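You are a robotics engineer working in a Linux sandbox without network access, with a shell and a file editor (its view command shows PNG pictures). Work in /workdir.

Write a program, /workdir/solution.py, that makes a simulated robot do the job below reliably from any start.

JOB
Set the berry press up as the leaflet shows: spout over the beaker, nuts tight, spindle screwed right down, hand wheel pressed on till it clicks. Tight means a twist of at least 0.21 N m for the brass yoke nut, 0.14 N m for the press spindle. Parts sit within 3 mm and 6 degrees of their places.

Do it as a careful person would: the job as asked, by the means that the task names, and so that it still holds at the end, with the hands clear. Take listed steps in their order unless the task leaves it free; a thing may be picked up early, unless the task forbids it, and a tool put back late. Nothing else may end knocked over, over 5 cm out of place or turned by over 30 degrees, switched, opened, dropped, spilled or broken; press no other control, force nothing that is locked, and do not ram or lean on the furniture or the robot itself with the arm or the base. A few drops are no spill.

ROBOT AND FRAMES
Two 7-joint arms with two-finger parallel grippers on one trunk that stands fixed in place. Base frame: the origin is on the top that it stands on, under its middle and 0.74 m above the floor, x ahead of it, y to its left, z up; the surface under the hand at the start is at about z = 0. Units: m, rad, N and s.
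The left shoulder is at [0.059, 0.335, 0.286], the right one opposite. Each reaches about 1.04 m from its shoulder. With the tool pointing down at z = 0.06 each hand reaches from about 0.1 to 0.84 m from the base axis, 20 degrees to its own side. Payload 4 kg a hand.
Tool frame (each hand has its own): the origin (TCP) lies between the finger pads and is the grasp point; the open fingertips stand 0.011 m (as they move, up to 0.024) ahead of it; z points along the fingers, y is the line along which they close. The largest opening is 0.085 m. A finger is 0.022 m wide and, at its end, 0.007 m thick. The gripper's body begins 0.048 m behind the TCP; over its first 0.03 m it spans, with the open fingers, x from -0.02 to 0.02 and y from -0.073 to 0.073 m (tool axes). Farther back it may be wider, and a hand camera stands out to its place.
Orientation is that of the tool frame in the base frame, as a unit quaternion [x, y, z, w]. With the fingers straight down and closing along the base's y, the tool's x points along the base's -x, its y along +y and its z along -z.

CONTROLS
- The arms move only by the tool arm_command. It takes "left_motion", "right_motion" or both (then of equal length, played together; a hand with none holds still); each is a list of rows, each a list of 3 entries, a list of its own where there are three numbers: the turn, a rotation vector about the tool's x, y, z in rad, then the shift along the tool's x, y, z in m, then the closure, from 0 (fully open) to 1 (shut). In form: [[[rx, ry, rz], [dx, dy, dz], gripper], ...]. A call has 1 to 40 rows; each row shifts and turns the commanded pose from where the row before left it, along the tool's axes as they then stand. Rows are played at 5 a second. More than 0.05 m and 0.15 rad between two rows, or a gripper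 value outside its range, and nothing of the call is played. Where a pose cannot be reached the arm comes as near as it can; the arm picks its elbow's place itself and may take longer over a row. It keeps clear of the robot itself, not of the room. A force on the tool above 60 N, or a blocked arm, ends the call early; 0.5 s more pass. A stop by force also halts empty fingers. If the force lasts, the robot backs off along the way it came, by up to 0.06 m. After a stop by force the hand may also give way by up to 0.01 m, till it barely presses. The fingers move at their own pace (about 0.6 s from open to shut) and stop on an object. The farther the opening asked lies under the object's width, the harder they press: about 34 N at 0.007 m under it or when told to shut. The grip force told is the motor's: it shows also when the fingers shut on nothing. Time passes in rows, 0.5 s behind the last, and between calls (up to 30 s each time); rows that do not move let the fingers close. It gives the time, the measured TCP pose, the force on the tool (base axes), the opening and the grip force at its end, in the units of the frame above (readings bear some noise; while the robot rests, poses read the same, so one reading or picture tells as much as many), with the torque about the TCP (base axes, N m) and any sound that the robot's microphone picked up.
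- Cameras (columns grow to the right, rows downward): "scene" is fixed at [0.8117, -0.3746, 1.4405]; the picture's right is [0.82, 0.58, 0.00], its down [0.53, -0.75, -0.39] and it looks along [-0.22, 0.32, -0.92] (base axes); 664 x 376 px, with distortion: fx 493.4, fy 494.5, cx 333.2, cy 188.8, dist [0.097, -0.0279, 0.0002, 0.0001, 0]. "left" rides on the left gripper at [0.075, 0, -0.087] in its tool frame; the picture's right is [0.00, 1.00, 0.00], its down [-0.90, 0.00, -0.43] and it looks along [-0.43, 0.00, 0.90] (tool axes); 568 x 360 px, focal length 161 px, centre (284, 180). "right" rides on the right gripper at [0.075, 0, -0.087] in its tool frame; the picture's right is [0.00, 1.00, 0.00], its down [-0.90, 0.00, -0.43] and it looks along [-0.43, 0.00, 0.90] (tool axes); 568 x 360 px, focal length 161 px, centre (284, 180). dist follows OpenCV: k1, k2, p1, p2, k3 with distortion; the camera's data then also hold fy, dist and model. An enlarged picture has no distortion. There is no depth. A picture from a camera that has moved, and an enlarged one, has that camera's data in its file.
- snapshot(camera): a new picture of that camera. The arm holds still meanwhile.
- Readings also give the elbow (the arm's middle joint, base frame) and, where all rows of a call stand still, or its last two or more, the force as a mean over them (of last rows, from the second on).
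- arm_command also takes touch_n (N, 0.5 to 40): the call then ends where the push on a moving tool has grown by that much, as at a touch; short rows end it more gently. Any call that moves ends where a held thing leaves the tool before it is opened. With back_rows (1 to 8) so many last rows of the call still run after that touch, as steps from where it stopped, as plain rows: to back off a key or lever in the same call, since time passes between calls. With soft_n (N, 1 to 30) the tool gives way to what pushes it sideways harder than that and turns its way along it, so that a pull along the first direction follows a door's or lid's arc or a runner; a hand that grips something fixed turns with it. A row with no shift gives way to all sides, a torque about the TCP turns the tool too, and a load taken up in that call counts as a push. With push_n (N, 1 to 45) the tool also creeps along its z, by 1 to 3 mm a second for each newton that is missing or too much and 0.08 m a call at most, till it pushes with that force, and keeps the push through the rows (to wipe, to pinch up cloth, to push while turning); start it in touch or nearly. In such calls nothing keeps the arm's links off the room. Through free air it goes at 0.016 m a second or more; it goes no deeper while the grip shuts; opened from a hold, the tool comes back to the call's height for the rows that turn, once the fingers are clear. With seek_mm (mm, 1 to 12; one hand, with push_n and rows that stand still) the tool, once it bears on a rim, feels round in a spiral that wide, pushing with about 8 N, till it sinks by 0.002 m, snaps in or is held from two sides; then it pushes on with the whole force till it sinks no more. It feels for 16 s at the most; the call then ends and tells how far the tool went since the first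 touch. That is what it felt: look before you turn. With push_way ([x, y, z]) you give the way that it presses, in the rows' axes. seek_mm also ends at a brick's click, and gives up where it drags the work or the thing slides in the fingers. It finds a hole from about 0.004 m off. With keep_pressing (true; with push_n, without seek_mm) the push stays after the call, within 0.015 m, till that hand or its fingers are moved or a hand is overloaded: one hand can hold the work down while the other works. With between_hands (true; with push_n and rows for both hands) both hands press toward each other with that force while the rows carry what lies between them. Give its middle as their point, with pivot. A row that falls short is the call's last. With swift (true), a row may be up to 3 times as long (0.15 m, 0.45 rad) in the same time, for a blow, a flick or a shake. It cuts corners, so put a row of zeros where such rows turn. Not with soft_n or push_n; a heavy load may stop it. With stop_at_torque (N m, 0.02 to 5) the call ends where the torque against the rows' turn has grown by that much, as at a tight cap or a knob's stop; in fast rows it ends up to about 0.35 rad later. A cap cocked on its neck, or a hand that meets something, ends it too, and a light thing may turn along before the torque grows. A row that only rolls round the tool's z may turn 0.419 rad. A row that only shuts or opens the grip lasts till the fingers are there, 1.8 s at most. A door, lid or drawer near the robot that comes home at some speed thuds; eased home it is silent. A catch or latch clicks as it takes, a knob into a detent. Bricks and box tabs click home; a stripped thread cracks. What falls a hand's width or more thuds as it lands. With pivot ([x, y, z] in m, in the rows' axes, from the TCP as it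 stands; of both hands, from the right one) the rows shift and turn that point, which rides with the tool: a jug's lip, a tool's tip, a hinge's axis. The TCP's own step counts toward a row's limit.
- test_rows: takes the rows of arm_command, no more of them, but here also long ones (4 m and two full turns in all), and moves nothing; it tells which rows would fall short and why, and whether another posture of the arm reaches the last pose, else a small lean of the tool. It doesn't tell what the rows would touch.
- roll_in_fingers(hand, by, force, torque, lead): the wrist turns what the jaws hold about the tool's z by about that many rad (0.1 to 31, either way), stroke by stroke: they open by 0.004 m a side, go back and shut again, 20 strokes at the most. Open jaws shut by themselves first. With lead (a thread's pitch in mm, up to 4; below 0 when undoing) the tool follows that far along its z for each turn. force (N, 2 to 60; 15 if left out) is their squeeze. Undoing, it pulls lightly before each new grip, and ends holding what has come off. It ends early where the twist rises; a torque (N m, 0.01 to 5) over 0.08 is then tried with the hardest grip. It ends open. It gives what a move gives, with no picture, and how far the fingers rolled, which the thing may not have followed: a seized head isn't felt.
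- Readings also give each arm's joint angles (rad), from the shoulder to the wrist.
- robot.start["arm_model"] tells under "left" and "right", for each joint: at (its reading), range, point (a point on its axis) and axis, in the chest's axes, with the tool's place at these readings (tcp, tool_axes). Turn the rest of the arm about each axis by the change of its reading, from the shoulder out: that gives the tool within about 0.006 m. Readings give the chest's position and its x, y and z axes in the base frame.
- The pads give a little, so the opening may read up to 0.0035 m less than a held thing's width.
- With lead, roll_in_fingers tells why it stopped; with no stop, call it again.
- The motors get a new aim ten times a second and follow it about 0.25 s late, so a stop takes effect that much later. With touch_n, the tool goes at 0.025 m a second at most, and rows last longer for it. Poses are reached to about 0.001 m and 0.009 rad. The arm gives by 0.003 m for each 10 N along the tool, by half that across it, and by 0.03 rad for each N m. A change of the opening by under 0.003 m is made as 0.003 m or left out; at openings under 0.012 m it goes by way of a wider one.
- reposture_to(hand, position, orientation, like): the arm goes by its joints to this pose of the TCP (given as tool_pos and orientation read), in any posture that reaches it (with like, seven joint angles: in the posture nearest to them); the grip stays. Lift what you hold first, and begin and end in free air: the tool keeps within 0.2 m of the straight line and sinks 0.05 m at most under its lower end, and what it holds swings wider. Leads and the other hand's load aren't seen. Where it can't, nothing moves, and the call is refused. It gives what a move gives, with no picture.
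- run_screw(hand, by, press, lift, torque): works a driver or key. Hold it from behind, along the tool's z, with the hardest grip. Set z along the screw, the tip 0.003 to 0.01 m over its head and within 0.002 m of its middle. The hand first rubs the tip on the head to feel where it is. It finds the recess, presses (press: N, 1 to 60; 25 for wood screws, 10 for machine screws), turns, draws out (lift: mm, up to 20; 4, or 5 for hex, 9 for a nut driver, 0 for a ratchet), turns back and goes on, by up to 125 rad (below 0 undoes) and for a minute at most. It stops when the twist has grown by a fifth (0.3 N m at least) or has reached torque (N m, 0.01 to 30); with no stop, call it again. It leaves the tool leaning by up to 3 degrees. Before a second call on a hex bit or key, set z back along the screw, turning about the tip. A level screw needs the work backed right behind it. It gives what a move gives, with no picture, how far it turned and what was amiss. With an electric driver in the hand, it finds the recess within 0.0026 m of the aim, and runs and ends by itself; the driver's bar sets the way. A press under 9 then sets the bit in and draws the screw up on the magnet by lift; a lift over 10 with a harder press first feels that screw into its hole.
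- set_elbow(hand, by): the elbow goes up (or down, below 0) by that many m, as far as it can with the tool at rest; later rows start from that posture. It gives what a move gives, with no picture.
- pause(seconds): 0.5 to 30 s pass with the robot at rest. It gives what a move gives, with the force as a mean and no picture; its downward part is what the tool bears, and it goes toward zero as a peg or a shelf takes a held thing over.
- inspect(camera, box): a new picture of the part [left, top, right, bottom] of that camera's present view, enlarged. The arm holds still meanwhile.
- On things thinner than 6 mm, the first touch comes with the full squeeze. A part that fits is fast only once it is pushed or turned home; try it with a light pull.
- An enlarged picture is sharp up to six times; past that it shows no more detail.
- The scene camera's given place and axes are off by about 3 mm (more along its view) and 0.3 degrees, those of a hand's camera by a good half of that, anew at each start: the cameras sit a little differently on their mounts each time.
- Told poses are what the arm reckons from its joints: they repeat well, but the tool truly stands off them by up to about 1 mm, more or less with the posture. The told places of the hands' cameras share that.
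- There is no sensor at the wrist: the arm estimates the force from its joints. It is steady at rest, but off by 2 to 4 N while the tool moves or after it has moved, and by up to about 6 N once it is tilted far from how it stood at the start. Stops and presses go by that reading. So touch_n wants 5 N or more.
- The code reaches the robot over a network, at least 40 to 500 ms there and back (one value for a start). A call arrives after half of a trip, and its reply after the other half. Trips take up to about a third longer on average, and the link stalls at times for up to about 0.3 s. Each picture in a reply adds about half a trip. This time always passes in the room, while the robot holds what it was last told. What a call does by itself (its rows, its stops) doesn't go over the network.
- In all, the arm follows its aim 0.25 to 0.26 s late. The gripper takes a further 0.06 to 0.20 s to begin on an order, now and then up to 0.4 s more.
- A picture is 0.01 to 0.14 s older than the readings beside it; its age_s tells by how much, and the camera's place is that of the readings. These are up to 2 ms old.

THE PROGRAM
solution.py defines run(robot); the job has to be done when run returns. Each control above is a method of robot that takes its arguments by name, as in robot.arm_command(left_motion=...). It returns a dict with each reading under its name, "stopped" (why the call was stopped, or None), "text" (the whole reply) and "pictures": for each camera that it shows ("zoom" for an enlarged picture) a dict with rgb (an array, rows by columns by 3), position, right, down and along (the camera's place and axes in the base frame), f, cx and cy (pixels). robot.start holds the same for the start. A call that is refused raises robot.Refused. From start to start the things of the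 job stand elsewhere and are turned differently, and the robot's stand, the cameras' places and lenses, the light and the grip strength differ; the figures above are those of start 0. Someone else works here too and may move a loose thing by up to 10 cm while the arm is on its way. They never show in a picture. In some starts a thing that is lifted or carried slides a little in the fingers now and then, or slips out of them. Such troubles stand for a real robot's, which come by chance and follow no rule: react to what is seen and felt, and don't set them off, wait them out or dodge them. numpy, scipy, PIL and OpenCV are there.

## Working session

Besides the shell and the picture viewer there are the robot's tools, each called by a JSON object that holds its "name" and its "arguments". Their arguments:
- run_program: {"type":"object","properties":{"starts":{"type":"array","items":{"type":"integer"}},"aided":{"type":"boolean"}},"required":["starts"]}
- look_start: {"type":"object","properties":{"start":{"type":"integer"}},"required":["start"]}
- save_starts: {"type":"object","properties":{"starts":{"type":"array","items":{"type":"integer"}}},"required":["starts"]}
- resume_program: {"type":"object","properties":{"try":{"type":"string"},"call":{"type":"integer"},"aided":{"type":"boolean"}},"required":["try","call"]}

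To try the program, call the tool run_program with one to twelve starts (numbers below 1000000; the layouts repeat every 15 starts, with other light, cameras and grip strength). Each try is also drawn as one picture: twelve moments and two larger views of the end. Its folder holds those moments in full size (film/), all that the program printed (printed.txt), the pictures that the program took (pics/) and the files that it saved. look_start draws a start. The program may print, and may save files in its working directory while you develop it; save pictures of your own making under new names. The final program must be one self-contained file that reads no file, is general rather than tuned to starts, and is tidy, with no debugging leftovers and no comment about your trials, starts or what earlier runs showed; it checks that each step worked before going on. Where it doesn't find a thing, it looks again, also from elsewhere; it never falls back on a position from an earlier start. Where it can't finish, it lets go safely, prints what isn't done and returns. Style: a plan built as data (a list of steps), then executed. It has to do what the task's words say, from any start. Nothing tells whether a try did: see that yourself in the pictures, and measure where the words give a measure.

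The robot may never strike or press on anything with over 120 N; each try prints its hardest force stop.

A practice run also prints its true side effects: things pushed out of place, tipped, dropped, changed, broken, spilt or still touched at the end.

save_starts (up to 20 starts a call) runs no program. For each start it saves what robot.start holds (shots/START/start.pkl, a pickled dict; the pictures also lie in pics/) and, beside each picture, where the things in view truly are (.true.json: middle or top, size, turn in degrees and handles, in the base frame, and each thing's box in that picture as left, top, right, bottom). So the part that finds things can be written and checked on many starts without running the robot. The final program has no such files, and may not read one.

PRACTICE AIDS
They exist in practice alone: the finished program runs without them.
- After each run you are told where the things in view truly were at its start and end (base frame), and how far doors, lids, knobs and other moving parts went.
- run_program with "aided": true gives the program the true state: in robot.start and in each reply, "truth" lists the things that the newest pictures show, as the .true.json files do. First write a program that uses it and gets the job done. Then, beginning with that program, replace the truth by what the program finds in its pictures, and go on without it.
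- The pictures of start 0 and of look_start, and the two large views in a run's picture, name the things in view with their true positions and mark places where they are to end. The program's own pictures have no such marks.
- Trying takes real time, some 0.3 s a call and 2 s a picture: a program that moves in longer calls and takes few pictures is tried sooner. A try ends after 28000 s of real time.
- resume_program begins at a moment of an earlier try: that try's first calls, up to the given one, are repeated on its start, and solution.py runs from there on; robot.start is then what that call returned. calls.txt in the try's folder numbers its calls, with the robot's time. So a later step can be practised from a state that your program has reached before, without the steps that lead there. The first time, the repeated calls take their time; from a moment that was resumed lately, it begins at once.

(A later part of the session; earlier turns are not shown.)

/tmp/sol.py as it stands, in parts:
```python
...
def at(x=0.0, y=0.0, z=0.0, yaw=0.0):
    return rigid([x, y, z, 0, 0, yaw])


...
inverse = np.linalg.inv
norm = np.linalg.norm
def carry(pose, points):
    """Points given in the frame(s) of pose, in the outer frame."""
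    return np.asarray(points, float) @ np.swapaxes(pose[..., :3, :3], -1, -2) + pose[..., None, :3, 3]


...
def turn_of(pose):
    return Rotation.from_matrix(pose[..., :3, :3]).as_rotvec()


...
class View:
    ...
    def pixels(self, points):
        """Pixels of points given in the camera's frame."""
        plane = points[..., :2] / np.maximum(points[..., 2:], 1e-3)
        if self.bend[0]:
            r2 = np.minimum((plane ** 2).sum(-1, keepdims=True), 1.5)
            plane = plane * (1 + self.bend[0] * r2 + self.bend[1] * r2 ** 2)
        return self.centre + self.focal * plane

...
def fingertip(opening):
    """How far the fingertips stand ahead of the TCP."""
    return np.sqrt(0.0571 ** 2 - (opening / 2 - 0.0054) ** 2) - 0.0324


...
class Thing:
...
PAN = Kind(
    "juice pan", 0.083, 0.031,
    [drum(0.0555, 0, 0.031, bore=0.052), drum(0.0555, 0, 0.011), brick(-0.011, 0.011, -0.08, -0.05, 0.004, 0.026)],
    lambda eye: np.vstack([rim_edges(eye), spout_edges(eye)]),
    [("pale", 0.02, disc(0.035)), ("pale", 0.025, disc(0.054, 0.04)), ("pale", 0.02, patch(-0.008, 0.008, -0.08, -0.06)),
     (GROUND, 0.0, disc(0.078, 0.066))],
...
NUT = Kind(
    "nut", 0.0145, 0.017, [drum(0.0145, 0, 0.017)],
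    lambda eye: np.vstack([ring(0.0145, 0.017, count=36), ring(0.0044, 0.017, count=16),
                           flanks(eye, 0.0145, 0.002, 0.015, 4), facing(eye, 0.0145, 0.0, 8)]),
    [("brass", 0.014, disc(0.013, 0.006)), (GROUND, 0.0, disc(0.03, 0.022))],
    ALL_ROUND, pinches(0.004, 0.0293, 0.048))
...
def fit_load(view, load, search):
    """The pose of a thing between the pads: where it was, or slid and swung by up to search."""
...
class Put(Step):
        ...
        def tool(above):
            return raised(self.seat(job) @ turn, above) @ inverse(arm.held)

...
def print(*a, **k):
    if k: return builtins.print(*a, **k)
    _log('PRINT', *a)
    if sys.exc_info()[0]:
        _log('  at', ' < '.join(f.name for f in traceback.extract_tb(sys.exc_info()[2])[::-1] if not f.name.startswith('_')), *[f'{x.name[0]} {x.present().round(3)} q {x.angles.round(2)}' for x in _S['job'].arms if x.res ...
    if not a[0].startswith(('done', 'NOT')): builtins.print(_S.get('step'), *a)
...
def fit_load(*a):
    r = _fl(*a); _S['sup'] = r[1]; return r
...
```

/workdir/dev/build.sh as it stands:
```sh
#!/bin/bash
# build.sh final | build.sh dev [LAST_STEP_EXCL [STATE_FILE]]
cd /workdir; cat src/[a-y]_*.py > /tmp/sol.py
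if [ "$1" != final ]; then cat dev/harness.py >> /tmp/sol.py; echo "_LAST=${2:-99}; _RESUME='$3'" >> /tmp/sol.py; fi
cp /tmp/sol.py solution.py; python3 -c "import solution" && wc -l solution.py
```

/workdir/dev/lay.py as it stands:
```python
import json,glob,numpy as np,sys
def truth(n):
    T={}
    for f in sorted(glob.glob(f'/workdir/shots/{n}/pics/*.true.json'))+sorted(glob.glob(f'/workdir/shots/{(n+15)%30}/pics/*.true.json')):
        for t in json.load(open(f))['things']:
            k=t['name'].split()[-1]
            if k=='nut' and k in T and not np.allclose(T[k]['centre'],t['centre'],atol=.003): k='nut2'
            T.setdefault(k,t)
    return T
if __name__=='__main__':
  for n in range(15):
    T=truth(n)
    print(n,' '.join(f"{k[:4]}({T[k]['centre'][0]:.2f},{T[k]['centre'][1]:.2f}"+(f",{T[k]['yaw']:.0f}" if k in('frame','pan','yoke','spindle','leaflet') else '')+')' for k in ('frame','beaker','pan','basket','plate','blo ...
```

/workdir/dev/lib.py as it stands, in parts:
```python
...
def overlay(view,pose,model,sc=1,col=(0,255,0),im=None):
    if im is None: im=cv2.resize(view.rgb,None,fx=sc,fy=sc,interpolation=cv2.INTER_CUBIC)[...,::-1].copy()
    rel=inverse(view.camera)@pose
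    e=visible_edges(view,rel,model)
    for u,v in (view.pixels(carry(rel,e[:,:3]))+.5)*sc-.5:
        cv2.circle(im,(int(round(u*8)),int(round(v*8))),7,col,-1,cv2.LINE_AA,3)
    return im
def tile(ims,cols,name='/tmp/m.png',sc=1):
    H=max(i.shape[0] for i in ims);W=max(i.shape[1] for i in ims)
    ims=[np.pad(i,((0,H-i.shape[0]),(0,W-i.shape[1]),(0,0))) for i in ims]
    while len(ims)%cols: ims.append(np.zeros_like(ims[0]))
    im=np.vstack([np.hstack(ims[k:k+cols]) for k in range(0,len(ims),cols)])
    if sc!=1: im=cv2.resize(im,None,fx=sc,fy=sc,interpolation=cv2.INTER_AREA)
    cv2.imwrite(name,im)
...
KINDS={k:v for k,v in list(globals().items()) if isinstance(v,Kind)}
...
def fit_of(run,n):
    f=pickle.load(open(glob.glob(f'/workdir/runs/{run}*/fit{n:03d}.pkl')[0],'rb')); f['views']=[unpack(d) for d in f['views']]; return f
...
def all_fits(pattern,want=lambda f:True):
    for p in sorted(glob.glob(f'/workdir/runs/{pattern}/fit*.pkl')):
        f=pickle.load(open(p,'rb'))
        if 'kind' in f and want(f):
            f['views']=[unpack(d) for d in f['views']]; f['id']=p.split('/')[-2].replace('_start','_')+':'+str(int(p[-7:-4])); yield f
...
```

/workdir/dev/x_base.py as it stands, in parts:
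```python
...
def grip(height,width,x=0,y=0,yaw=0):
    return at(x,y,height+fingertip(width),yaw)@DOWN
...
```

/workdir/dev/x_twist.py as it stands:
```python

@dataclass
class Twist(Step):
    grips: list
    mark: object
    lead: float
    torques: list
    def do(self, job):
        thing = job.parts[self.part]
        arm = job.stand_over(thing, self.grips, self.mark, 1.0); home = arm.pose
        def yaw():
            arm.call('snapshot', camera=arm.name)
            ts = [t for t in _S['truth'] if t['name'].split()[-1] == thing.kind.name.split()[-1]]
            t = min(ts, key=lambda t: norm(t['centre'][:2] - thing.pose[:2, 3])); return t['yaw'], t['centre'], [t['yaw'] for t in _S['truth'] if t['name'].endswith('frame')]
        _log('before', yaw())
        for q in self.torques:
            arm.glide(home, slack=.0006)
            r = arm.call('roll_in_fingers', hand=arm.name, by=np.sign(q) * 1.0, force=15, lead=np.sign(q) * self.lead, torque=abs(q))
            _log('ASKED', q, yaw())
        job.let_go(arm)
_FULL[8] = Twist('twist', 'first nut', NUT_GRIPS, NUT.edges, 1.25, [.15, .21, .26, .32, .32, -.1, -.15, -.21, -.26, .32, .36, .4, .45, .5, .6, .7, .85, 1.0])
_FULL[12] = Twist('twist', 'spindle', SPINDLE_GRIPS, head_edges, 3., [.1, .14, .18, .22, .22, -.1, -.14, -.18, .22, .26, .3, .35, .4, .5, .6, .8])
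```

```bash
cd /workdir && grep -E "ASKED|before|roll_in|PRINT" runs/033_start17/log.txt | sed 's/ F \[.*//' | cut -c1-190; dev/build.sh dev 13 /workdir/runs/031_start17/state12.pkl; cat dev/x_twist.py >> solution.py
```

```text
[309  605.8] before (-43.0, [0.389, 0.012, 0.224], [-174.0])
[311  607.3]   said roll_in_fingers l fingers rolled: 0.017 | strokes: 2 | stopped: the twist at the wrist rose to the torque asked for
[312  619.0] ASKED 0.15 (-43.0, [0.389, 0.012, 0.224], [-174.0])
[317  623.4]   said roll_in_fingers l fingers rolled: 0.367 | strokes: 2 | stopped: the twist at the wrist rose to the torque asked for
[318  635.9] ASKED 0.21 (-43.0, [0.389, 0.012, 0.224], [-174.0])
[323  640.9]   said roll_in_fingers l fingers rolled: 0.017 | strokes: 2 | stopped: the twist at the wrist rose to the torque asked for
[324  652.6] ASKED 0.26 (-43.0, [0.389, 0.012, 0.224], [-174.0])
[329  657.0]   said roll_in_fingers l fingers rolled: 0.349 | strokes: 2 | stopped: the twist at the wrist rose to the torque asked for
[330  670.1] ASKED 0.32 (-44.0, [0.389, 0.012, 0.224], [-174.0])
[335  674.8]   said roll_in_fingers l fingers rolled: 0.995 | strokes: 2
[336  689.2] ASKED 0.32 (-44.0, [0.389, 0.012, 0.224], [-174.0])
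[341  695.0]   said roll_in_fingers l fingers rolled: -0.122 | strokes: 2 | stopped: the twist at the wrist rose to the torque asked for
[342  707.0] ASKED -0.1 (-43.0, [0.389, 0.012, 0.224], [-174.0])
[347  711.6]   said roll_in_fingers l fingers rolled: -0.14 | strokes: 2 | stopped: the twist at the wrist rose to the torque asked for
[348  724.0] ASKED -0.15 (-42.0, [0.389, 0.012, 0.224], [-174.0])
[353  728.5]   said roll_in_fingers l fingers rolled: -0.035 | strokes: 2 | stopped: the twist at the wrist rose to the torque asked for
[354  740.9] ASKED -0.21 (-41.0, [0.389, 0.012, 0.224], [-174.0])
[359  745.5]   said roll_in_fingers l fingers rolled: -0.035 | strokes: 2 | stopped: the twist at the wrist rose to the torque asked for
[360  758.1] ASKED -0.26 (-40.0, [0.389, 0.012, 0.224], [-175.0])
[365  762.6]   said roll_in_fingers l fingers rolled: 0.279 | strokes: 2 | stopped: the twist at the wrist rose to the torque asked for
[366  775.4] ASKED 0.32 (-42.0, [0.389, 0.012, 0.224], [-175.0])
[371  780.2]   said roll_in_fingers l fingers rolled: 0.349 | strokes: 2 | stopped: the twist at the wrist rose to the torque asked for
[372  793.3] ASKED 0.36 (-44.0, [0.389, 0.012, 0.224], [-175.0])
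[377  798.0]   said roll_in_fingers l fingers rolled: 0.367 | strokes: 2 | stopped: the twist at the wrist rose to the torque asked for
[378  810.8] ASKED 0.4 (-44.0, [0.389, 0.012, 0.224], [-175.0])
[383  815.6]   said roll_in_fingers l fingers rolled: 0.995 | strokes: 1
[384  823.2] ASKED 0.45 (-44.0, [0.389, 0.012, 0.224], [-175.0])
[389  829.0]   said roll_in_fingers l fingers rolled: 0.995 | strokes: 1
[390  837.2] ASKED 0.5 (-45.0, [0.389, 0.012, 0.224], [-175.0])
[395  843.0]   said roll_in_fingers l fingers rolled: 0.995 | strokes: 1
[396  850.6] ASKED 0.6 (-46.0, [0.389, 0.012, 0.224], [-175.0])
[401  856.4]   said roll_in_fingers l fingers rolled: 0.995 | strokes: 1
[402  863.4] ASKED 0.7 (-46.0, [0.389, 0.012, 0.224], [-175.0])
[407  869.1]   said roll_in_fingers l fingers rolled: 0.995 | strokes: 1
[408  875.6] ASKED 0.85 (-46.0, [0.389, 0.012, 0.224], [-175.0])
[413  881.4]   said roll_in_fingers l fingers rolled: 0.995 | strokes: 1
[414  887.8] ASKED 1.0 (-47.0, [0.389, 0.012, 0.224], [-175.0])
[416  891.6] PRINT done: twist
2196 solution.py
```

```bash
cd /workdir && cat > dev/rolls.py <<'E'
import sys,glob,re
for r in sorted(glob.glob(f'/workdir/runs/{sys.argv[1]}/log.txt')):
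    out=[]; cur=None
    for l in open(r):
        if 'STEP' in l and cur: out.append(cur); cur=None
        m=re.search(r'fingers rolled: ([-\d.]+) \| strokes: (\d+)( \| stopped)?',l)
        if m: cur=(cur or [])+[(float(m[1]),int(m[2]),bool(m[3]))]
    print(r.split('/')[-2],*[f"{sum(x[0] for x in c):.1f}[{''.join(str(x[1]) for x in c)}]" for c in out])
E
python3 dev/rolls.py '031_*'
```

```text
031_start17 38.0[2222222222223] 38.0[2222222222223] 25.2[222222223]
031_start27 38.0[2222222222223] 38.0[2222222222223] 24.7[222222222]
031_start29 38.0[2222222222223] 38.0[2222222222223] 24.7[222222222]
031_start33 38.3[2222222222223] 37.6[2222222222223] 24.7[222222222]
031_start45 37.6[2222222222223] 38.0[2222222222223] 24.7[222222222]
031_start81 38.0[2222222222223] 38.0[2222222222223] 24.7[222222222]
031_start83 38.0[2222222222223] 38.0[2222222222223] 24.7[222222222]
031_start84 38.0[2222222222223] 38.0[2222222222223] 24.7[222222222]
031_start85 37.9[2222222222223] 38.0[2222222222223] 24.7[222222222]
031_start86 37.6[2222222222223] 38.0[2222222222223] 24.7[222222222]
031_start88 38.0[2222222222223] 38.0[2222222222223] 24.7[222222222]
031_start94 38.0[2222222222223] 38.0[2222222222223] 24.7[222222222]
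```

{"name": "resume_program", "arguments": {"try": "031_start17", "call": 491, "aided": true}}

```text
start 17: the program ran to its end; ended at 1380 s after 100 calls; force stops 0; side effects: none; picture: runs/034_start17/film.png
truly, at the start (base frame, m): berry press frame middle [0.464, 0.054, 0.116], turned -174.0 degrees; juice beaker middle [0.714, 0.082, 0.028], turned -34.0 degrees; juice pan middle [0.859, -0.075, 0.016], turned -172.0 degrees; currant basket middle [0.384, 0.222, 0.038], turned 111.0 degrees; press plate middle [0.068, 0.106, 0.014], turned -86.0 degrees; pressure block middle [0.175, 0.025, 0.015], turned -43.0 degrees; press yoke middle [0.58, -0.116, 0.011], turned 2.0 degrees; brass yoke nut middle [0.634, 0.106, 0.009], turned 5.0 degrees; brass yoke nut middle [0.667, 0.008, 0.009], turned 60.0 degrees; press spindle middle [0.261, -0.006, 0.011], turned 150.0 degrees; black hand wheel middle [0.162, -0.189, 0.014], turned 83.0 degrees; press leaflet middle [0.498, -0.3, 0.133], turned -179.0 degrees; spindle holder middle [0.32, -0.1, 0.02], turned 180.0 degrees
truly, at the end (base frame, m): berry press frame middle [0.464, 0.054, 0.116], turned -174.0 degrees; juice beaker middle [0.458, 0.106, 0.042], turned -89.0 degrees; juice pan middle [0.466, 0.032, 0.094], turned -175.0 degrees; currant basket middle [0.467, 0.018, 0.127], turned 55.0 degrees; press plate middle [0.467, 0.019, 0.153], turned 8.0 degrees; pressure block middle [0.467, 0.02, 0.166], turned -67.0 degrees; press yoke middle [0.467, 0.02, 0.211], turned 6.0 degrees; brass yoke nut middle [0.39, 0.012, 0.224], turned -42.0 degrees; brass yoke nut middle [0.545, 0.027, 0.224], turned 75.0 degrees; press spindle middle [0.467, 0.02, 0.231],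 turned 124.0 degrees; black hand wheel middle [0.162, -0.189, 0.014], turned 83.0 degrees; press leaflet middle [0.498, -0.3, 0.133], turned -179.0 degrees; spindle holder middle [0.32, -0.1, 0.02], turned 180.0 degrees
```

```bash
cd /workdir && grep -E "ASKED|before|roll_in|PRINT" runs/034_start17/log.txt | sed 's/ F \[.*//; s/the twist at the wrist rose to the//; s/said roll_in_fingers//' | cut -c1-190
```

```text
[501 1130.5] before (130.0, [0.467, 0.02, 0.231], [-174.0])
[503 1131.9]    l fingers rolled: 0.0 | strokes: 2 | stopped:  torque asked for
[504 1143.3] ASKED 0.1 (127.0, [0.467, 0.02, 0.231], [-174.0])
[509 1147.9]    l fingers rolled: 0.0 | strokes: 2 | stopped:  torque asked for
[510 1159.2] ASKED 0.14 (128.0, [0.467, 0.02, 0.231], [-174.0])
[515 1163.7]    l fingers rolled: 0.017 | strokes: 2 | stopped:  torque asked for
[516 1175.2] ASKED 0.18 (128.0, [0.467, 0.02, 0.231], [-174.0])
[521 1179.5]    l fingers rolled: 0.035 | strokes: 2 | stopped:  torque asked for
[522 1191.0] ASKED 0.22 (126.0, [0.467, 0.02, 0.231], [-174.0])
[524 1192.5]    l fingers rolled: 0.035 | strokes: 2 | stopped:  torque asked for
[525 1204.1] ASKED 0.22 (126.0, [0.467, 0.02, 0.231], [-174.0])
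[530 1208.4]    l fingers rolled: 0.0 | strokes: 2 | stopped:  torque asked for
[531 1220.1] ASKED -0.1 (129.0, [0.467, 0.02, 0.231], [-174.0])
[536 1224.5]    l fingers rolled: 0.0 | strokes: 2 | stopped:  torque asked for
[537 1235.8] ASKED -0.14 (131.0, [0.467, 0.02, 0.231], [-174.0])
[542 1240.2]    l fingers rolled: 0.0 | strokes: 2 | stopped:  torque asked for
[543 1252.0] ASKED -0.18 (134.0, [0.467, 0.02, 0.231], [-174.0])
[548 1256.3]    l fingers rolled: 0.035 | strokes: 2 | stopped:  torque asked for
[549 1267.6] ASKED 0.22 (126.0, [0.467, 0.02, 0.231], [-174.0])
[554 1272.0]    l fingers rolled: 0.017 | strokes: 2 | stopped:  torque asked for
[555 1283.6] ASKED 0.26 (124.0, [0.467, 0.02, 0.231], [-174.0])
[558 1286.2]    l fingers rolled: 0.035 | strokes: 2 | stopped:  torque asked for
[559 1297.9] ASKED 0.3 (124.0, [0.467, 0.02, 0.231], [-174.0])
[561 1299.3]    l fingers rolled: 0.035 | strokes: 2 | stopped:  torque asked for
[562 1311.1] ASKED 0.35 (124.0, [0.467, 0.02, 0.231], [-174.0])
[567 1315.5]    l fingers rolled: 0.035 | strokes: 2 | stopped:  torque asked for
[568 1327.2] ASKED 0.4 (124.0, [0.467, 0.02, 0.231], [-174.0])
[573 1331.8]    l fingers rolled: 0.332 | strokes: 2 | stopped:  torque asked for
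[574 1345.9] ASKED 0.5 (124.0, [0.467, 0.02, 0.231], [-174.0])
[579 1350.8]    l fingers rolled: 0.995 | strokes: 1
[580 1358.5] ASKED 0.6 (124.0, [0.467, 0.02, 0.231], [-174.0])
[585 1364.3]    l fingers rolled: 0.995 | strokes: 1
[586 1371.9] ASKED 0.8 (124.0, [0.467, 0.02, 0.231], [-174.0])
[588 1375.7] PRINT done: twist
```

```bash
cd /workdir
for r in runs/02[3589]_* runs/031_*; do grep -H -B1 -A1 "PRINT.*slipped" $r/log.txt | sed 's/runs.//; s/.log.txt//' | cut -c1-230 | grep -v "PRINT" ; done
```

```text
025_start60-[141  236.8]   said arm_command l stopped in row 6 (left hand): the held thing left the tool F [0.3, -1.3, 1.6] z 0.1119
025_start60-[141  238.3]   at call < play < follow < withdraw < take < do < carry_out l [ 0.37  -0.214  0.112 -0.    -0.007 -1.047] q [ 0.88  0.96 -0.4   1.03  0.35  1.2  -0.2 ]
--
025_start60-[428 1074.3]   said arm_command r stopped in row 8 (right hand): the held thing left the tool F [0.6, -1.2, -0.4] z 0.2877
025_start60-[428 1076.6]   at call < play < follow < travel < peek < lower < <genexpr> < do < carry_out r [ 0.496 -0.261  0.288 -0.001 -0.334  0.667] q [ 0.04  0.16  0.02  1.81 -0.26  0.92  0.79]
025_start65-[252  574.0]   said arm_command r heard: thud | stopped in row 6 (right hand): the held thing left the tool F [-2.8, 0.6, 0.7] z 0.2161
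025_start65-[252  575.7]   at call < play < follow < travel < peek < lower < <genexpr> < do < carry_out r [ 0.342  0.004  0.216 -0.002  0.047  2.099] q [ 0.58  0.45 -0.46  1.65  0.26  1.13  0.98]
025_start66-[232  375.9]   said arm_command r stopped in row 5 (right hand): the held thing left the tool F [0.4, -0.5, -1.7] z 0.1686
025_start66-[232  377.5]   at call < play < follow < travel < peek < lower < <genexpr> < do < carry_out r [ 0.234  0.116  0.169 -0.002 -0.177  1.645] q [ 0.58  0.61 -0.86  1.76  0.53  0.85  0.  ]
028_start76-[307  851.2]   said arm_command l heard: thud | stopped in row 15 (left hand): the held thing left the tool F [-1.0, -0.8, -1.6] z 0.1216
028_start76-[307  854.8]   at call < play < follow < withdraw < take < choose_way < do < carry_out l [ 0.714  0.109  0.122  0.002 -0.211 -0.819] q [ 0.33  0.94  0.13  1.   -0.25  1.04  0.66]
029_start74-[ 90  169.6]   said arm_command l stopped in row 6 (left hand): the held thing left the tool F [1.0, 0.5, -3.2] z 0.0716
029_start74-[ 90  171.3]   at call < play < follow < withdraw < take < do < carry_out l [ 0.584  0.271  0.072  0.001 -0.007  1.578] q [ 0.39  0.8   0.46  1.54 -0.41  0.9  -1.37]
029_start92-[211  367.7]   said arm_command l stopped in row 12 (left hand): the held thing left the tool F [0.4, -0.5, 0.2] z 0.1023
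029_start92-[211  370.5]   at call < play < follow < withdraw < take < do < carry_out l [ 0.635  0.106  0.102 -0.001 -0.004 -0.263] q [ 0.3   0.92 -0.14  1.1   0.12  1.13 -0.18]
029_start97-[128  212.4]   said arm_command r stopped in row 14 (right hand): the held thing left the tool F [2.4, 0.0, -1.1] z 0.1269
029_start97-[128  215.6]   at call < play < follow < withdraw < take < do < carry_out r [ 0.749 -0.201  0.127  0.003 -0.053  0.257] q [ 0.15  1.1  -0.12  0.61  0.1   1.38  0.04]
031_start45-[476 1060.5]   said arm_command l stopped in row 6 (left hand): the held thing left the tool F [-1.0, -0.8, 0.5] z 0.0641
031_start45-[476 1062.0]   at call < play < follow < withdraw < take < choose_way < do < carry_out l [ 0.728  0.14   0.064  0.004 -0.112 -0.424] q [ 0.33  1.07  0.17  0.89 -0.18  1.09  0.25]
031_start86-[375  731.9]   said arm_command l stopped in row 5 (left hand): the held thing left the tool F [1.8, 2.9, -0.2] z 0.0587
031_start86-[375  733.3]   at call < play < follow < withdraw < take < do < carry_out l [ 0.729  0.086  0.059  0.005  0.003 -1.043] q [ 0.33  1.26 -0.12  0.46  0.12  1.42  0.66]
```

```bash
cd /workdir && for r in runs/02[3589]_* runs/031_*; do awk -v r=$(basename $r) '/take /{t=$0} /held 0/{h=$0} /PRINT.*slipped/{split(h,a,/[][ ]+/); print r, $0, "held at", substr(h,1,13)}' $r/log.txt; done | cut -c1-150; grep -c "" /dev/null; for r in runs/02[589]_* runs/031_*; do grep -h " load " $r/log.txt | awk -v r=$(basename $r) '{match($0,/off \[[^]]*\] \[[^]]*\]/); s=substr($0,RSTART+4,RLENGTH-4); gsub(/[][]/," ",s); split(s,v," "); if (v[1]^2+v[3]^2>6 || v[5]^2>9) print r,$0}' | cut -c1-170; done | head -50
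```

```text
025_start60 [141  238.3] PRINT   the basket slipped out of the fingers held at [ 69  126.5] 
025_start60 [428 1076.6] PRINT   the spindle slipped out of the fingers held at [426 1074.3] 
025_start65 [252  575.7] PRINT   the nut slipped out of the fingers held at [250  574.0] 
025_start66 [232  377.5] PRINT   the yoke slipped out of the fingers held at [230  375.9] 
028_start76 [307  854.8] PRINT   the spindle slipped out of the fingers held at [257  593.6] 
029_start74 [ 90  171.3] PRINT   the juice pan slipped out of the fingers held at [ 69  132.2] 
029_start92 [211  370.5] PRINT   the nut slipped out of the fingers held at [183  328.1] 
029_start97 [128  215.6] PRINT   the press plate slipped out of the fingers held at [100  174.5] 
031_start45 [476 1062.0] PRINT   the spindle slipped out of the fingers held at [363  726.3] 
031_start86 [375  733.3] PRINT   the nut slipped out of the fingers held at [273  450.4] 
0
025_start60 [489 1168.0]   fit78 load spindle ok=True open 0.0277 off [ 1.   0.  -1.6] [ 0.  -4.3 -0.1] err [-0.5 -0.4 -0. ] tilt 4.3/5
025_start60 [492 1170.3]   fit79 load spindle ok=True open 0.0277 off [ 1.1 -0.  -1.6] [ 0.  -4.3 -0.1] err [-0.9 -0.6 -0.2] tilt 0.3/0
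025_start62 [120  232.8]   fit19 load juice pan ok=True open 0.0041 off [-0.3  0.8  3. ] [1.8 1.1 0.2] err [-0.2  0.3 -1.2] yaw 0.3 tilt 3.3/5
025_start65 [387  973.6]   fit69 load spindle ok=True open 0.0276 off [2.7 0.  0.9] [ 0.1 -0.5 -0.2] err [ 0.5  1.  -0.3] tilt 0.9/0
025_start68 [ 90  166.8]   fit16 load juice pan ok=True open 0.0036 off [ 0.  -0.2  8.9] [ 0.3  0.3 -0. ] err [-0.5 -0.9 -1.3] yaw -0.1 tilt 0.3/1
025_start68 [ 93  171.5]   fit17 load juice pan ok=True open 0.0036 off [ 0.1 -0.3  9. ] [0.3 0.1 0. ] err [-0.4 -1.  -0.7] yaw -0.6 tilt 0.2/1
025_start69 [181  301.4]   fit38 load yoke ok=True open 0.0300 off [0.2 0.  3.1] [-0.2  0.9 -0.1] err [-0.8 -0.6  0.1] yaw -0.6 tilt 1.2/0
028_start71 [ 47   97.5]   fit7 load beaker ok=True 0.83 open 0.0485 off [-4.6 -0.1 11. ] [-0.2  1.8 -0. ] err [0.6 0.2 0.1] tilt 1.7/2
028_start71 [ 50  100.6]   fit8 load beaker ok=True 0.91 open 0.0485 off [-4.5 -0.1 11.1] [-0.2  1.9 -0. ] err [ 0.9 -0.1 -0.4] tilt 0.6/1
028_start71 [217  401.7]   fit32 load basket ok=True 0.72 open 0.0061 off [0.  0.6 3.8] [-0.1  0.4 -0.1] err [-0.  -0.2 -0.3] tilt 0.7/0
028_start71 [270  493.7]   fit43 load pressure block ok=True 0.97 open 0.0376 off [-0.7  0.   3.2] [ 0.2 -0.2  0. ] err [-0.1  0.6 -0.4] tilt 0.5/0
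028_start71 [273  497.7]   fit44 load pressure block ok=True 0.94 open 0.0376 off [-0.7  0.   3.1] [ 0.2 -0.2  0. ] err [-0.3  0.  -0.8] tilt 0.2/0
028_start72 [316  844.5]   fit63 load spindle ok=True 0.79 open 0.0272 off [ 1.3 -0.1 -4.4] [ 0.  -1.6 -0.2] err [ 1.8 -2.5  0.9] tilt 2.2/1
028_start77 [ 99  181.1]   fit19 load basket ok=True 0.64 open 0.0059 off [-0.1 -0.4  4.7] [ 0.1 -0.3  0. ] err [ 0.4 -0.9 -0.5] tilt 0.2/0
028_start77 [102  184.7]   fit20 load basket ok=True 0.72 open 0.0059 off [ 0.  -0.6  4.6] [ 0.1 -0.1 -0. ] err [ 0.9 -0.2 -0.4] tilt 0.1/0
028_start77 [232  404.5]   fit41 load yoke ok=True 0.75 open 0.0300 off [-0.3 -0.1  4.3] [0.1 0.2 0. ] err [ 1.2 -0.1  1.3] yaw 0.6 tilt 0.7/0
028_start77 [235  407.2]   fit42 load yoke ok=True 0.78 open 0.0300 off [-0.5 -0.1  4.5] [ 0.1 -0.1  0.2] err [ 1.2 -0.1  0.4] yaw -0.1 tilt 0.9/1
028_start77 [355  941.5]   fit65 load spindle ok=True 0.86 open 0.0277 off [ 2.2 -0.3 -1.5] [ 0.2 -1.5 -1.1] err [ 0.3  0.7 -0.1] tilt 1.9/1
028_start77 [359  946.7]   fit66 load spindle ok=True 0.87 open 0.0277 off [ 2.2 -0.3 -1.5] [ 0.2 -1.6 -1.1] err [ 0.3  1.3 -0.8] tilt 0.5/1
028_start78 [ 76  134.0]   fit12 load juice pan ok=True 0.71 open 0.0053 off [ 2.1 -0.5 -3.3] [-1.1 -2.   3.1] err [-0.8  0.6  1.2] yaw 0.3 tilt 2.1/1
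028_start79 [338 1024.3]   fit66 load spindle ok=True 0.70 open 0.0272 off [1.9 0.1 1.6] [-0.  -1.9  0.2] err [-0.3 -0.8 -1.2] tilt 1.8/1
028_start82 [ 77  146.1]   fit13 load juice pan ok=True 0.77 open 0.0040 off [0.8 0.2 3.2] [ 0.6 -3.9 -0.1] err [ 0.7 -0.1 -1.1] yaw -0.5 tilt 3.8/3
028_start82 [ 80  151.6]   fit14 load juice pan ok=True 0.72 open 0.0040 off [0.5 0.2 3.1] [ 0.6 -3.9  0.1] err [ 0.2  0.3 -1. ] yaw -0.7 tilt 0.1/0
029_start90 [317  867.8]   fit60 load spindle ok=True 0.71 open 0.0132 off [ 2.1  0.2 -1.7] [ 0.1  1.9 -0.1] err [ 0.3 -0.7  0.3] tilt 82.7/84
029_start91 [218  407.0]   fit44 load nut ok=True 0.71 open 0.0296 off [-2.4 -0.1  2.9] [-0.1 -3.3 -0. ] err [-1.4  1.  -2.2] tilt 3.0/1
029_start91 [261  658.2]   fit51 load nut ok=True 0.77 open 0.0287 off [ 4.7 -0.  -5.2] [-0.1  4.1 -0. ] err [5.  0.9 6.2] tilt 4.3/0
029_start91 [264  661.6]   fit52 load nut ok=True 0.75 open 0.0287 off [ 2.4  0.  -2.5] [ 0.1  2.  -0. ] err [3.8 0.1 3.7] tilt 2.1/4
029_start91 [276  682.5]   fit54 load nut ok=True 0.73 open 0.0287 off [ 2.1 -0.  -2.3] [ 0.1  2.6 -0. ] err [ 2.9 -0.2  3.3] tilt 0.8/0
029_start91 [279  686.0]   fit55 load nut ok=True 0.69 open 0.0287 off [ 2.1  0.1 -2.1] [ 0.1  2.7 -0. ] err [2.7 0.2 3.6] tilt 0.1/1
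029_start91 [291  707.8]   fit57 load nut ok=True 0.71 open 0.0287 off [ 1.7  0.  -1.8] [ 0.1  3.3 -0. ] err [2.6 0.6 3.3] tilt 0.5/0
029_start92 [ 75  137.8]   fit14 load juice pan ok=True 1.00 open 0.0040 off [-0.9  1.3  3.2] [-0.3  3.4  0.7] err [-0.3 -0.6  0.2] yaw -0.0 tilt 3.3/4
029_start92 [100  179.3]   fit19 load basket ok=True 0.53 open 0.0060 off [-0.5 -0.7  8.4] [ 0.7 -3.2  0. ] err [-1.7 -1.6  0.9] tilt 3.2/1
029_start92 [103  182.9]   fit20 load basket ok=True 0.60 open 0.0060 off [-0.7 -0.8  8.4] [ 0.6 -3.6  0. ] err [-2.6 -0.7  2.1] tilt 0.5/3
029_start93 [ 95  200.0]   fit15 load juice pan ok=True 0.74 open 0.0052 off [ 3.5 -1.  -3.4] [-1.7 -2.   3.6] err [-0.3  0.1  0.8] yaw 0.3 tilt 2.5/1
029_start97 [182  297.4]   fit29 load press plate ok=True 0.82 open 0.0216 off [-1.1 -0.3  7. ] [ 0.3 -0.1  0. ] err [-0.5 -0.2 -0.5] tilt 0.4/0
029_start97 [185  299.6]   fit30 load press plate ok=True 0.77 open 0.0216 off [-1.1 -0.3  6.9] [ 0.3 -0.   0. ] err [-0.7  0.3 -0.5] tilt 0.1/0
031_start27 [101  174.3]   fit20 load basket ok=True 0.53 open 0.0060 off [-0.7  0.7  3.7] [-0.2 -3.5 -0.1] err [-1.7 -0.4  2.9] tilt 3.2/1
031_start27 [114  207.4]   fit22 load basket ok=True 0.64 open 0.0060 off [-0.2  0.6  9. ] [-0.1 -2.8 -0. ] err [0.5 0.5 1.2] tilt 0.6/0
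031_start27 [117  210.4]   fit23 load basket ok=True 0.64 open 0.0060 off [-0.1  0.6  9.1] [-0.1 -2.5 -0. ] err [0.3 0.4 0.3] tilt 0.5/0
031_start27 [142  247.5]   fit28 load press plate ok=True 0.76 open 0.0216 off [-0.4 -0.1  6.1] [ 0.  -0.3  0. ] err [ 0.1  0.5 -0.2] tilt 0.4/0
031_start27 [145  249.8]   fit29 load press plate ok=True 0.74 open 0.0216 off [-0.4 -0.1  6.1] [ 0.  -0.2  0. ] err [ 0.6  0.5 -0.1] tilt 0.2/0
031_start29 [111  210.7]   fit15 load beaker ok=True 0.97 open 0.0484 off [-0.7 -0.1  4.7] [ 0.2 -0.1  0. ] err [-0.4 -0.2 -0. ] tilt 0.4/0
031_start29 [114  214.0]   fit16 load beaker ok=True 0.92 open 0.0484 off [-0.6 -0.1  4.6] [0.2 0.1 0. ] err [-0.6  0.4  0.1] tilt 0.2/0
031_start29 [297  504.6]   fit54 load nut ok=True 0.76 open 0.0288 off [ 0.1 -0.1  4.7] [0. 0. 0.] err [ 0.2 -0.3  0.1] tilt 0.3/1
031_start29 [300  506.7]   fit55 load nut ok=True 0.81 open 0.0288 off [ 0.1 -0.1  4.7] [0. 0. 0.] err [ 0.4 -0.4  1. ] tilt 0.2/1
031_start33 [379  735.1]   fit58 load nut ok=True 0.75 open 0.0296 off [-1.5 -0.   2.5] [-0.3 -4.2 -0.1] err [-0.4  0.5 -1.2] tilt 4.3/0
031_start33 [382  737.3]   fit59 load nut ok=True 0.81 open 0.0296 off [-1.5 -0.   2.6] [-0.3 -4.2 -0.1] err [-0.5  0.3 -2.1] tilt 0.1/4
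031_start45 [122  213.6]   fit19 load juice pan ok=True 0.83 open 0.0035 off [-0.  -0.8  5.2] [ 0.2 -0.2 -0.4] err [ 0.5 -0.6 -0.2] yaw 0.0 tilt 0.3/0
031_start45 [206  335.8]   fit37 load pressure block ok=True 0.94 open 0.0373 off [-0.4  0.1  6. ] [ 0. -0. -0.] err [0.  0.7 0.5] tilt 0.5/1
031_start83 [247  409.9]   fit45 load yoke ok=True 0.81 open 0.0299 off [ 0.2 -0.   2.9] [-0.1 -0.2 -0.1] err [ 0.6 -0.3 -0.2] yaw -0.2 tilt 0.1/0
```

```bash
cd /workdir && awk '/STEP 8/,/STEP 9/' runs/029_start91/log.txt | cut -c1-210; awk '/STEP 2/,/STEP 3/' runs/031_start27/log.txt | cut -c1-210
```

```text
[243  619.6] STEP 8 start the second nut (real 1144)
[244  623.2]   tuck left [0.2647 0.2689 0.6481] -> [0.191  0.2069 0.6659] off 0.01 tool 2.9 in 3.6s
[246  628.8] take nut right cost 0.23 grasp [ 0.333   0.037   0.0279 -0.     -0.      1.5708] goal [ 0.5651 -0.0003  0.2514 -0.     -0.      0.0476]
[249  636.3]   fit48 locate nut s=0.76 moved [1.  0.6 0.6] 0.0deg err [-0.   0.6  0.1] tilt 0.0/0
[251  639.1]   fit49 locate nut s=0.91 moved [0.3 0.3 0.5] 0.0deg err [0.2 0.9 0.7] tilt 0.0/0
[257  652.1]   held 0.0287 F [ 0.8  0.6 -2.5]
[260  658.2]   fit50 peek press frame s=0.97 moved [-0.   0.2  0. ] 0.0deg err [ 0.5  0.2 -0.2] yaw -0.3 tilt 0.0/0
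[261  658.2]   fit51 load nut ok=True 0.77 open 0.0287 off [ 4.7 -0.  -5.2] [-0.1  4.1 -0. ] err [5.  0.9 6.2] tilt 4.3/0
[264  661.6]   fit52 load nut ok=True 0.75 open 0.0287 off [ 2.4  0.  -2.5] [ 0.1  2.  -0. ] err [3.8 0.1 3.7] tilt 2.1/4
[269  667.7]   said arm_command r stopped in row 4 (right hand): TOUCH F [-0.2, 0.9, 1.1] z 0.2604
[269  669.5]   sank hit=True z 0.2349
[271  671.9]   said arm_command r the right tool went since the first touch: [0.0035, 0.0004, -0.0076] | stopped in row 8 (right hand): it sank and bears again, or is held from two sides F [-0.1, 1.4, 2.4] z 0.
[275  682.5]   fit53 peek press frame s=0.97 moved [-0.  -0.3  0.1] 0.0deg err [-0.5 -0.  -0.1] yaw -0.3 tilt 0.0/0
[276  682.5]   fit54 load nut ok=True 0.73 open 0.0287 off [ 2.1 -0.  -2.3] [ 0.1  2.6 -0. ] err [ 2.9 -0.2  3.3] tilt 0.8/0
[279  686.0]   fit55 load nut ok=True 0.69 open 0.0287 off [ 2.1  0.1 -2.1] [ 0.1  2.7 -0. ] err [2.7 0.2 3.6] tilt 0.1/1
[284  692.1]   said arm_command r stopped in row 5 (right hand): TOUCH F [1.0, 1.0, 1.7] z 0.2601
[284  693.9]   sank hit=True z 0.2341
[286  696.4]   said arm_command r the right tool went since the first touch: [0.0035, -0.0008, -0.0076] | stopped in row 8 (right hand): it sank and bears again, or is held from two sides F [-1.3, -0.1, 2.3] z 
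[290  707.8]   fit56 peek press frame s=0.97 moved [ 0.  -0.1  0.2] 0.0deg err [-0.4 -0.1 -0.1] yaw -0.3 tilt 0.0/0
[291  707.8]   fit57 load nut ok=True 0.71 open 0.0287 off [ 1.7  0.  -1.8] [ 0.1  3.3 -0. ] err [2.6 0.6 3.3] tilt 0.5/0
[294  711.3]   fit58 load nut ok=True 0.75 open 0.0287 off [-0.5  0.1  1. ] [-0.1  1.7  0. ] err [-0.2  0.1 -0.3] tilt 1.7/1
[299  717.2]   said arm_command r stopped in row 10 (right hand): TOUCH F [1.3, 1.4, 1.9] z 0.2528
[299  720.3]   sank hit=True z 0.2239
[299  720.3]   let go at z 0.2239 F [1.3 1.4 1.9]
[302  724.8]   fit59 check_seat nut s=0.75 moved [0.3 0.2 0.4] 0.0deg err [ 0.4 -0.2  0.4] tilt 0.0/0
[302  724.8] PRINT done: start the second nut
[302  724.8] STEP 9 tighten the second nut (real 1325)
[ 81  147.8] STEP 2 set the basket in the pan (real 296)
[ 83  151.1] take basket right cost 0.09 grasp [ 0.504  -0.3592  0.0796 -0.     -0.     -0.    ] goal [ 0.3788 -0.1564  0.1686 -0.     -0.      0.1145]
[ 86  154.4]   fit16 locate basket s=0.60 moved [-0.5 -0.9 -0.3] 0.0deg err [ 0.5  0.1 -0.8] tilt 0.0/0
[ 88  156.6]   fit17 locate basket s=0.63 moved [ 0.  -0.2  0.2] 0.0deg err [ 0.5 -0.1 -0.5] tilt 0.0/0
[ 94  167.6]   held 0.0064 F [-0.7  0.5 -2. ]
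[ 97  171.8]   fit18 peek press frame s=0.78 moved [-0.1  1.5 -0.1] 0.1deg err [ 0.6  0.6 -0.3] yaw 0.7 tilt 0.0/0
[ 98  171.8]   fit19 load basket ok=True 0.64 open 0.0064 off [-0.2  0.   0.4] [-0.   0.1 -0. ] err [ 0.2  0.9 -0.7] tilt 0.1/0
[101  174.3]   fit20 load basket ok=True 0.53 open 0.0060 off [-0.7  0.7  3.7] [-0.2 -3.5 -0.1] err [-1.7 -0.4  2.9] tilt 3.2/1
[106  179.0]   said arm_command r stopped in row 15 (right hand): TOUCH F [0.1, -0.6, -0.3] z 0.1792
[106  182.5]   sank hit=True z 0.0957
[108  184.7]   said arm_command r the right tool went since the first touch: [-0.002, -0.0015, -0.0004] F [1.7, -2.7, 6.6] z 0.178
[113  207.4]   fit21 peek press frame s=0.85 moved [ 0.3 -0.   0.2] 0.1deg err [ 0.9  0.6 -0.1] yaw 0.8 tilt 0.0/0
[114  207.4]   fit22 load basket ok=True 0.64 open 0.0060 off [-0.2  0.6  9. ] [-0.1 -2.8 -0. ] err [0.5 0.5 1.2] tilt 0.6/0
[117  210.4]   fit23 load basket ok=True 0.64 open 0.0060 off [-0.1  0.6  9.1] [-0.1 -2.5 -0. ] err [0.3 0.4 0.3] tilt 0.5/0
[122  215.2]   said arm_command r stopped in row 18 (right hand): TOUCH F [-0.1, 0.1, -0.7] z 0.178
[122  219.4]   sank hit=True z 0.0893
[122  219.4]   let go at z 0.0893 F [-0.1  0.1 -0.7]
[125  223.2]   fit24 check_seat basket s=0.68 moved [-0.8  0.3  0. ] 0.0deg err [-0.2  0.3 -0.5] tilt 0.0/0
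[125  223.2] PRINT done: set the basket in the pan
[125  223.2] STEP 3 lay the plate in the basket (real 471)
```

```bash
cd /workdir && cat > dev/ld.py <<'E'
# ld.py OUT GLOB.. : snug and slid fits of all logged loads
exec(open('/workdir/dev/lib.py').read())
def both(view,load,search):
    rec=[]; global fit_pose; fp=fit_pose
    def g(*a): r=fp(*a); rec.append(r); return r
    fit_pose=g; fit_load(view,load,search); fit_pose=fp; return rec
def cerr(f,pose):
    K=KINDS[f['kind']]; c=carry(pose,[[0,{PAN:-.0135}.get(K,0),K.height/2]])[0]
    ts=[t for t in f['truth'] if t['name'].split()[-1]==K.name.split()[-1]]
    return min((c-t['centre'] for t in ts),key=norm) if ts else np.full(3,np.nan)
if sys.argv[0].endswith('ld.py'):
    out=[]
    for pat in sys.argv[2:]:
        for f in all_fits(pat,lambda f:f['tag']=='load'):
            v=f['views'][0]; K=KINDS[f['kind']]; pads=v.tool@at(z=fingertip(v.opening)-.008)
            r=both(v,Thing(K,f['guess']),.01)
            out.append(dict(id=f['id'],kind=f['kind'],s=[x[1] for x in r],e=[cerr(f,x[0]) for x in r],logged=cerr(f,f['pose']),guess=cerr(f,f['guess']),move=[(x[0]@inverse(f['guess'])@pads)[:3,3]-pads[:3,3] for x in r],ang=[norm(turn_of(inverse(x[0])@f['guess'])) for x in r]))
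    pickle.dump(out,open(sys.argv[1],'wb'))
E
export OMP_NUM_THREADS=1 OPENBLAS_NUM_THREADS=1; time (python3 dev/ld.py /tmp/ld1.pkl '031_*' '025_*' & python3 dev/ld.py /tmp/ld2.pkl '029_*' '028_*'; wait); cat > /tmp/t.py <<'E'
import pickle,numpy as np
np.set_printoptions(precision=1,suppress=True)
L=pickle.load(open('/tmp/ld1.pkl','rb'))+pickle.load(open('/tmp/ld2.pkl','rb')); n=np.linalg.norm; print(len(L))
for r in L:
    pick=int(r['s'][1]>r['s'][0]+.08); e=[n(x)*1000 for x in r['e']]
    if (e[pick]>2.6 or n(r['logged'])>.0026 or (pick and r['move'][1][2]>.0012)): print(r['id'],r['kind'],'pick',pick,'s %.2f %.2f'%tuple(r['s']),'e %.1f %.1f'%tuple(e),'logged %.1f'%(n(r['logged'])*1000),'move',r['move'][1]*1000,'%.1f'%np.degrees(r['ang'][1]))
E
python3 /tmp/t.py
```

```text
897
031_27:20 BASKET pick 1 s 0.36 0.64 e 6.0 1.0 logged 3.4 move [ 0.4 -0.4 -5.8] 0.7
031_33:12 PAN pick 1 s 0.53 0.88 e 2.5 1.9 logged 1.9 move [-0.8 -0.7  1.7] 3.4
031_45:56 NUT pick 0 s 0.79 0.82 e 3.1 5.2 logged 3.1 move [-2.4 -2.7 -6.8] 4.9
031_45:57 NUT pick 0 s 0.79 0.81 e 3.0 1.7 logged 3.0 move [-0.6 -0.6 -1.2] 0.5
031_81:31 BLOCK pick 1 s 0.86 1.00 e 1.0 0.7 logged 0.7 move [0.  0.  1.9] 0.4
031_83:28 BASKET pick 1 s 0.62 0.73 e 1.7 0.7 logged 0.7 move [0.2 0.5 1.2] 0.7
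031_83:52 NUT pick 1 s 0.73 0.81 e 1.5 2.9 logged 1.5 move [-2.4  0.  -3.3] 4.0
025_59:12 PAN pick 0 s 0.89 0.93 e 2.7 3.0 logged 2.7 move [-2.5 -0.6 -1.5] 2.3
025_63:12 PAN pick 1 s 0.51 0.74 e 2.3 1.3 logged 1.3 move [-0.4  0.4  1.8] 3.9
025_66:31 BLOCK pick 1 s 0.78 0.93 e 0.7 0.5 logged 0.5 move [-0.  -0.2  1.3] 1.2
025_67:31 BLOCK pick 1 s 0.84 0.96 e 0.4 1.0 logged 1.0 move [ 0.3 -0.   1.5] 0.3
025_69:51 NUT pick 0 s 0.73 0.75 e 3.1 3.4 logged 3.1 move [-2.4 -3.3 -4.6] 4.7
025_69:52 NUT pick 0 s 0.79 0.79 e 2.7 1.5 logged 2.7 move [-1.4 -1.9 -2.8] 2.5
029_73:31 BLOCK pick 1 s 0.79 0.89 e 0.6 1.4 logged 1.4 move [ 0.5 -0.2  1.3] 0.6
029_90:60 SPINDLE pick 1 s 0.46 0.71 e 1.8 0.8 logged 0.8 move [-1.8 -1.   1.8] 1.9
029_91:44 NUT pick 0 s 0.59 0.67 e 1.2 4.1 logged 2.8 move [-2.2  2.2 -4. ] 4.1
029_91:51 NUT pick 1 s 0.69 0.77 e 1.2 8.0 logged 8.0 move [4.7 0.3 5.2] 4.1
029_91:52 NUT pick 1 s 0.62 0.75 e 9.0 3.1 logged 5.3 move [-4.2 -0.3 -3.8] 3.5
029_91:54 NUT pick 0 s 0.73 0.79 e 4.4 1.5 logged 4.4 move [-2.2 -0.1 -2.4] 0.7
029_91:55 NUT pick 0 s 0.69 0.71 e 4.5 0.9 logged 4.5 move [-2.6 -0.3 -2.9] 1.6
029_91:57 NUT pick 0 s 0.71 0.73 e 4.3 3.1 logged 4.3 move [-1.1  0.  -1.1] 0.7
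029_91:58 NUT pick 0 s 0.67 0.67 e 3.2 1.8 logged 0.4 move [-3.4 -0.3 -3.6] 2.3
029_92:20 BASKET pick 0 s 0.60 0.68 e 3.4 0.2 logged 3.4 move [ 0.3  0.  -1.9] 3.2
029_93:7 BEAKER pick 0 s 0.74 0.82 e 2.9 3.0 logged 2.9 move [-1.   2.2 -1.9] 3.7
029_93:8 BEAKER pick 1 s 0.83 0.93 e 3.1 1.1 logged 3.1 move [ 0.   0.  -2.2] 0.9
029_93:15 PAN pick 1 s 0.40 0.74 e 6.1 0.8 logged 0.8 move [-1.   0.1  4.9] 4.4
029_93:70 SPINDLE pick 1 s 0.60 0.71 e 0.9 1.2 logged 1.2 move [1.2 1.1 1.5] 2.6
028_72:44 NUT pick 0 s 0.76 0.71 e 2.6 4.3 logged 2.6 move [-3.7 -1.5 -5.1] 4.4
028_72:63 SPINDLE pick 0 s 0.70 0.77 e 0.3 3.3 logged 3.2 move [ 2.7 -3.7  1.1] 2.3
028_78:12 PAN pick 1 s 0.53 0.71 e 4.1 1.5 logged 1.5 move [0.5 0.9 3.8] 3.8
real	0m27.574s
user	0m43.491s
sys	0m4.185s
```

```bash
cd /workdir && cat > /tmp/t.py <<'E'
exec(open('/workdir/dev/lib.py').read())
ims=[]
for r,n in (('029_start91',51),('031_start45',56),('025_start69',51),('031_start83',52)):
    f=fit_of(r,n); v=f['views'][0]; P=v.tool@f['nominal']
    u=v.pixels(carry(inverse(v.camera)@P,[[0,0,.01]]))[0].astype(int); h=int(v.focal[0]*.026/.125)
    for im in (cv2.resize(v.rgb,None,fx=2,fy=2,interpolation=cv2.INTER_CUBIC)[...,::-1],overlay(v,P,NUT.edges,2),overlay(v,f['pose'],NUT.edges,2,(0,0,255))):
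        im=np.pad(im,((200,200),(200,200),(0,0)))[200+2*(u[1]-h):200+2*(u[1]+h),200+2*(u[0]-h):200+2*(u[0]+h)]; ims.append(cv2.resize(im,(330,330)))
tile(ims[0::3]+ims[1::3]+ims[2::3],4)
E
python3 /tmp/t.py
```

```text
(no output)
```

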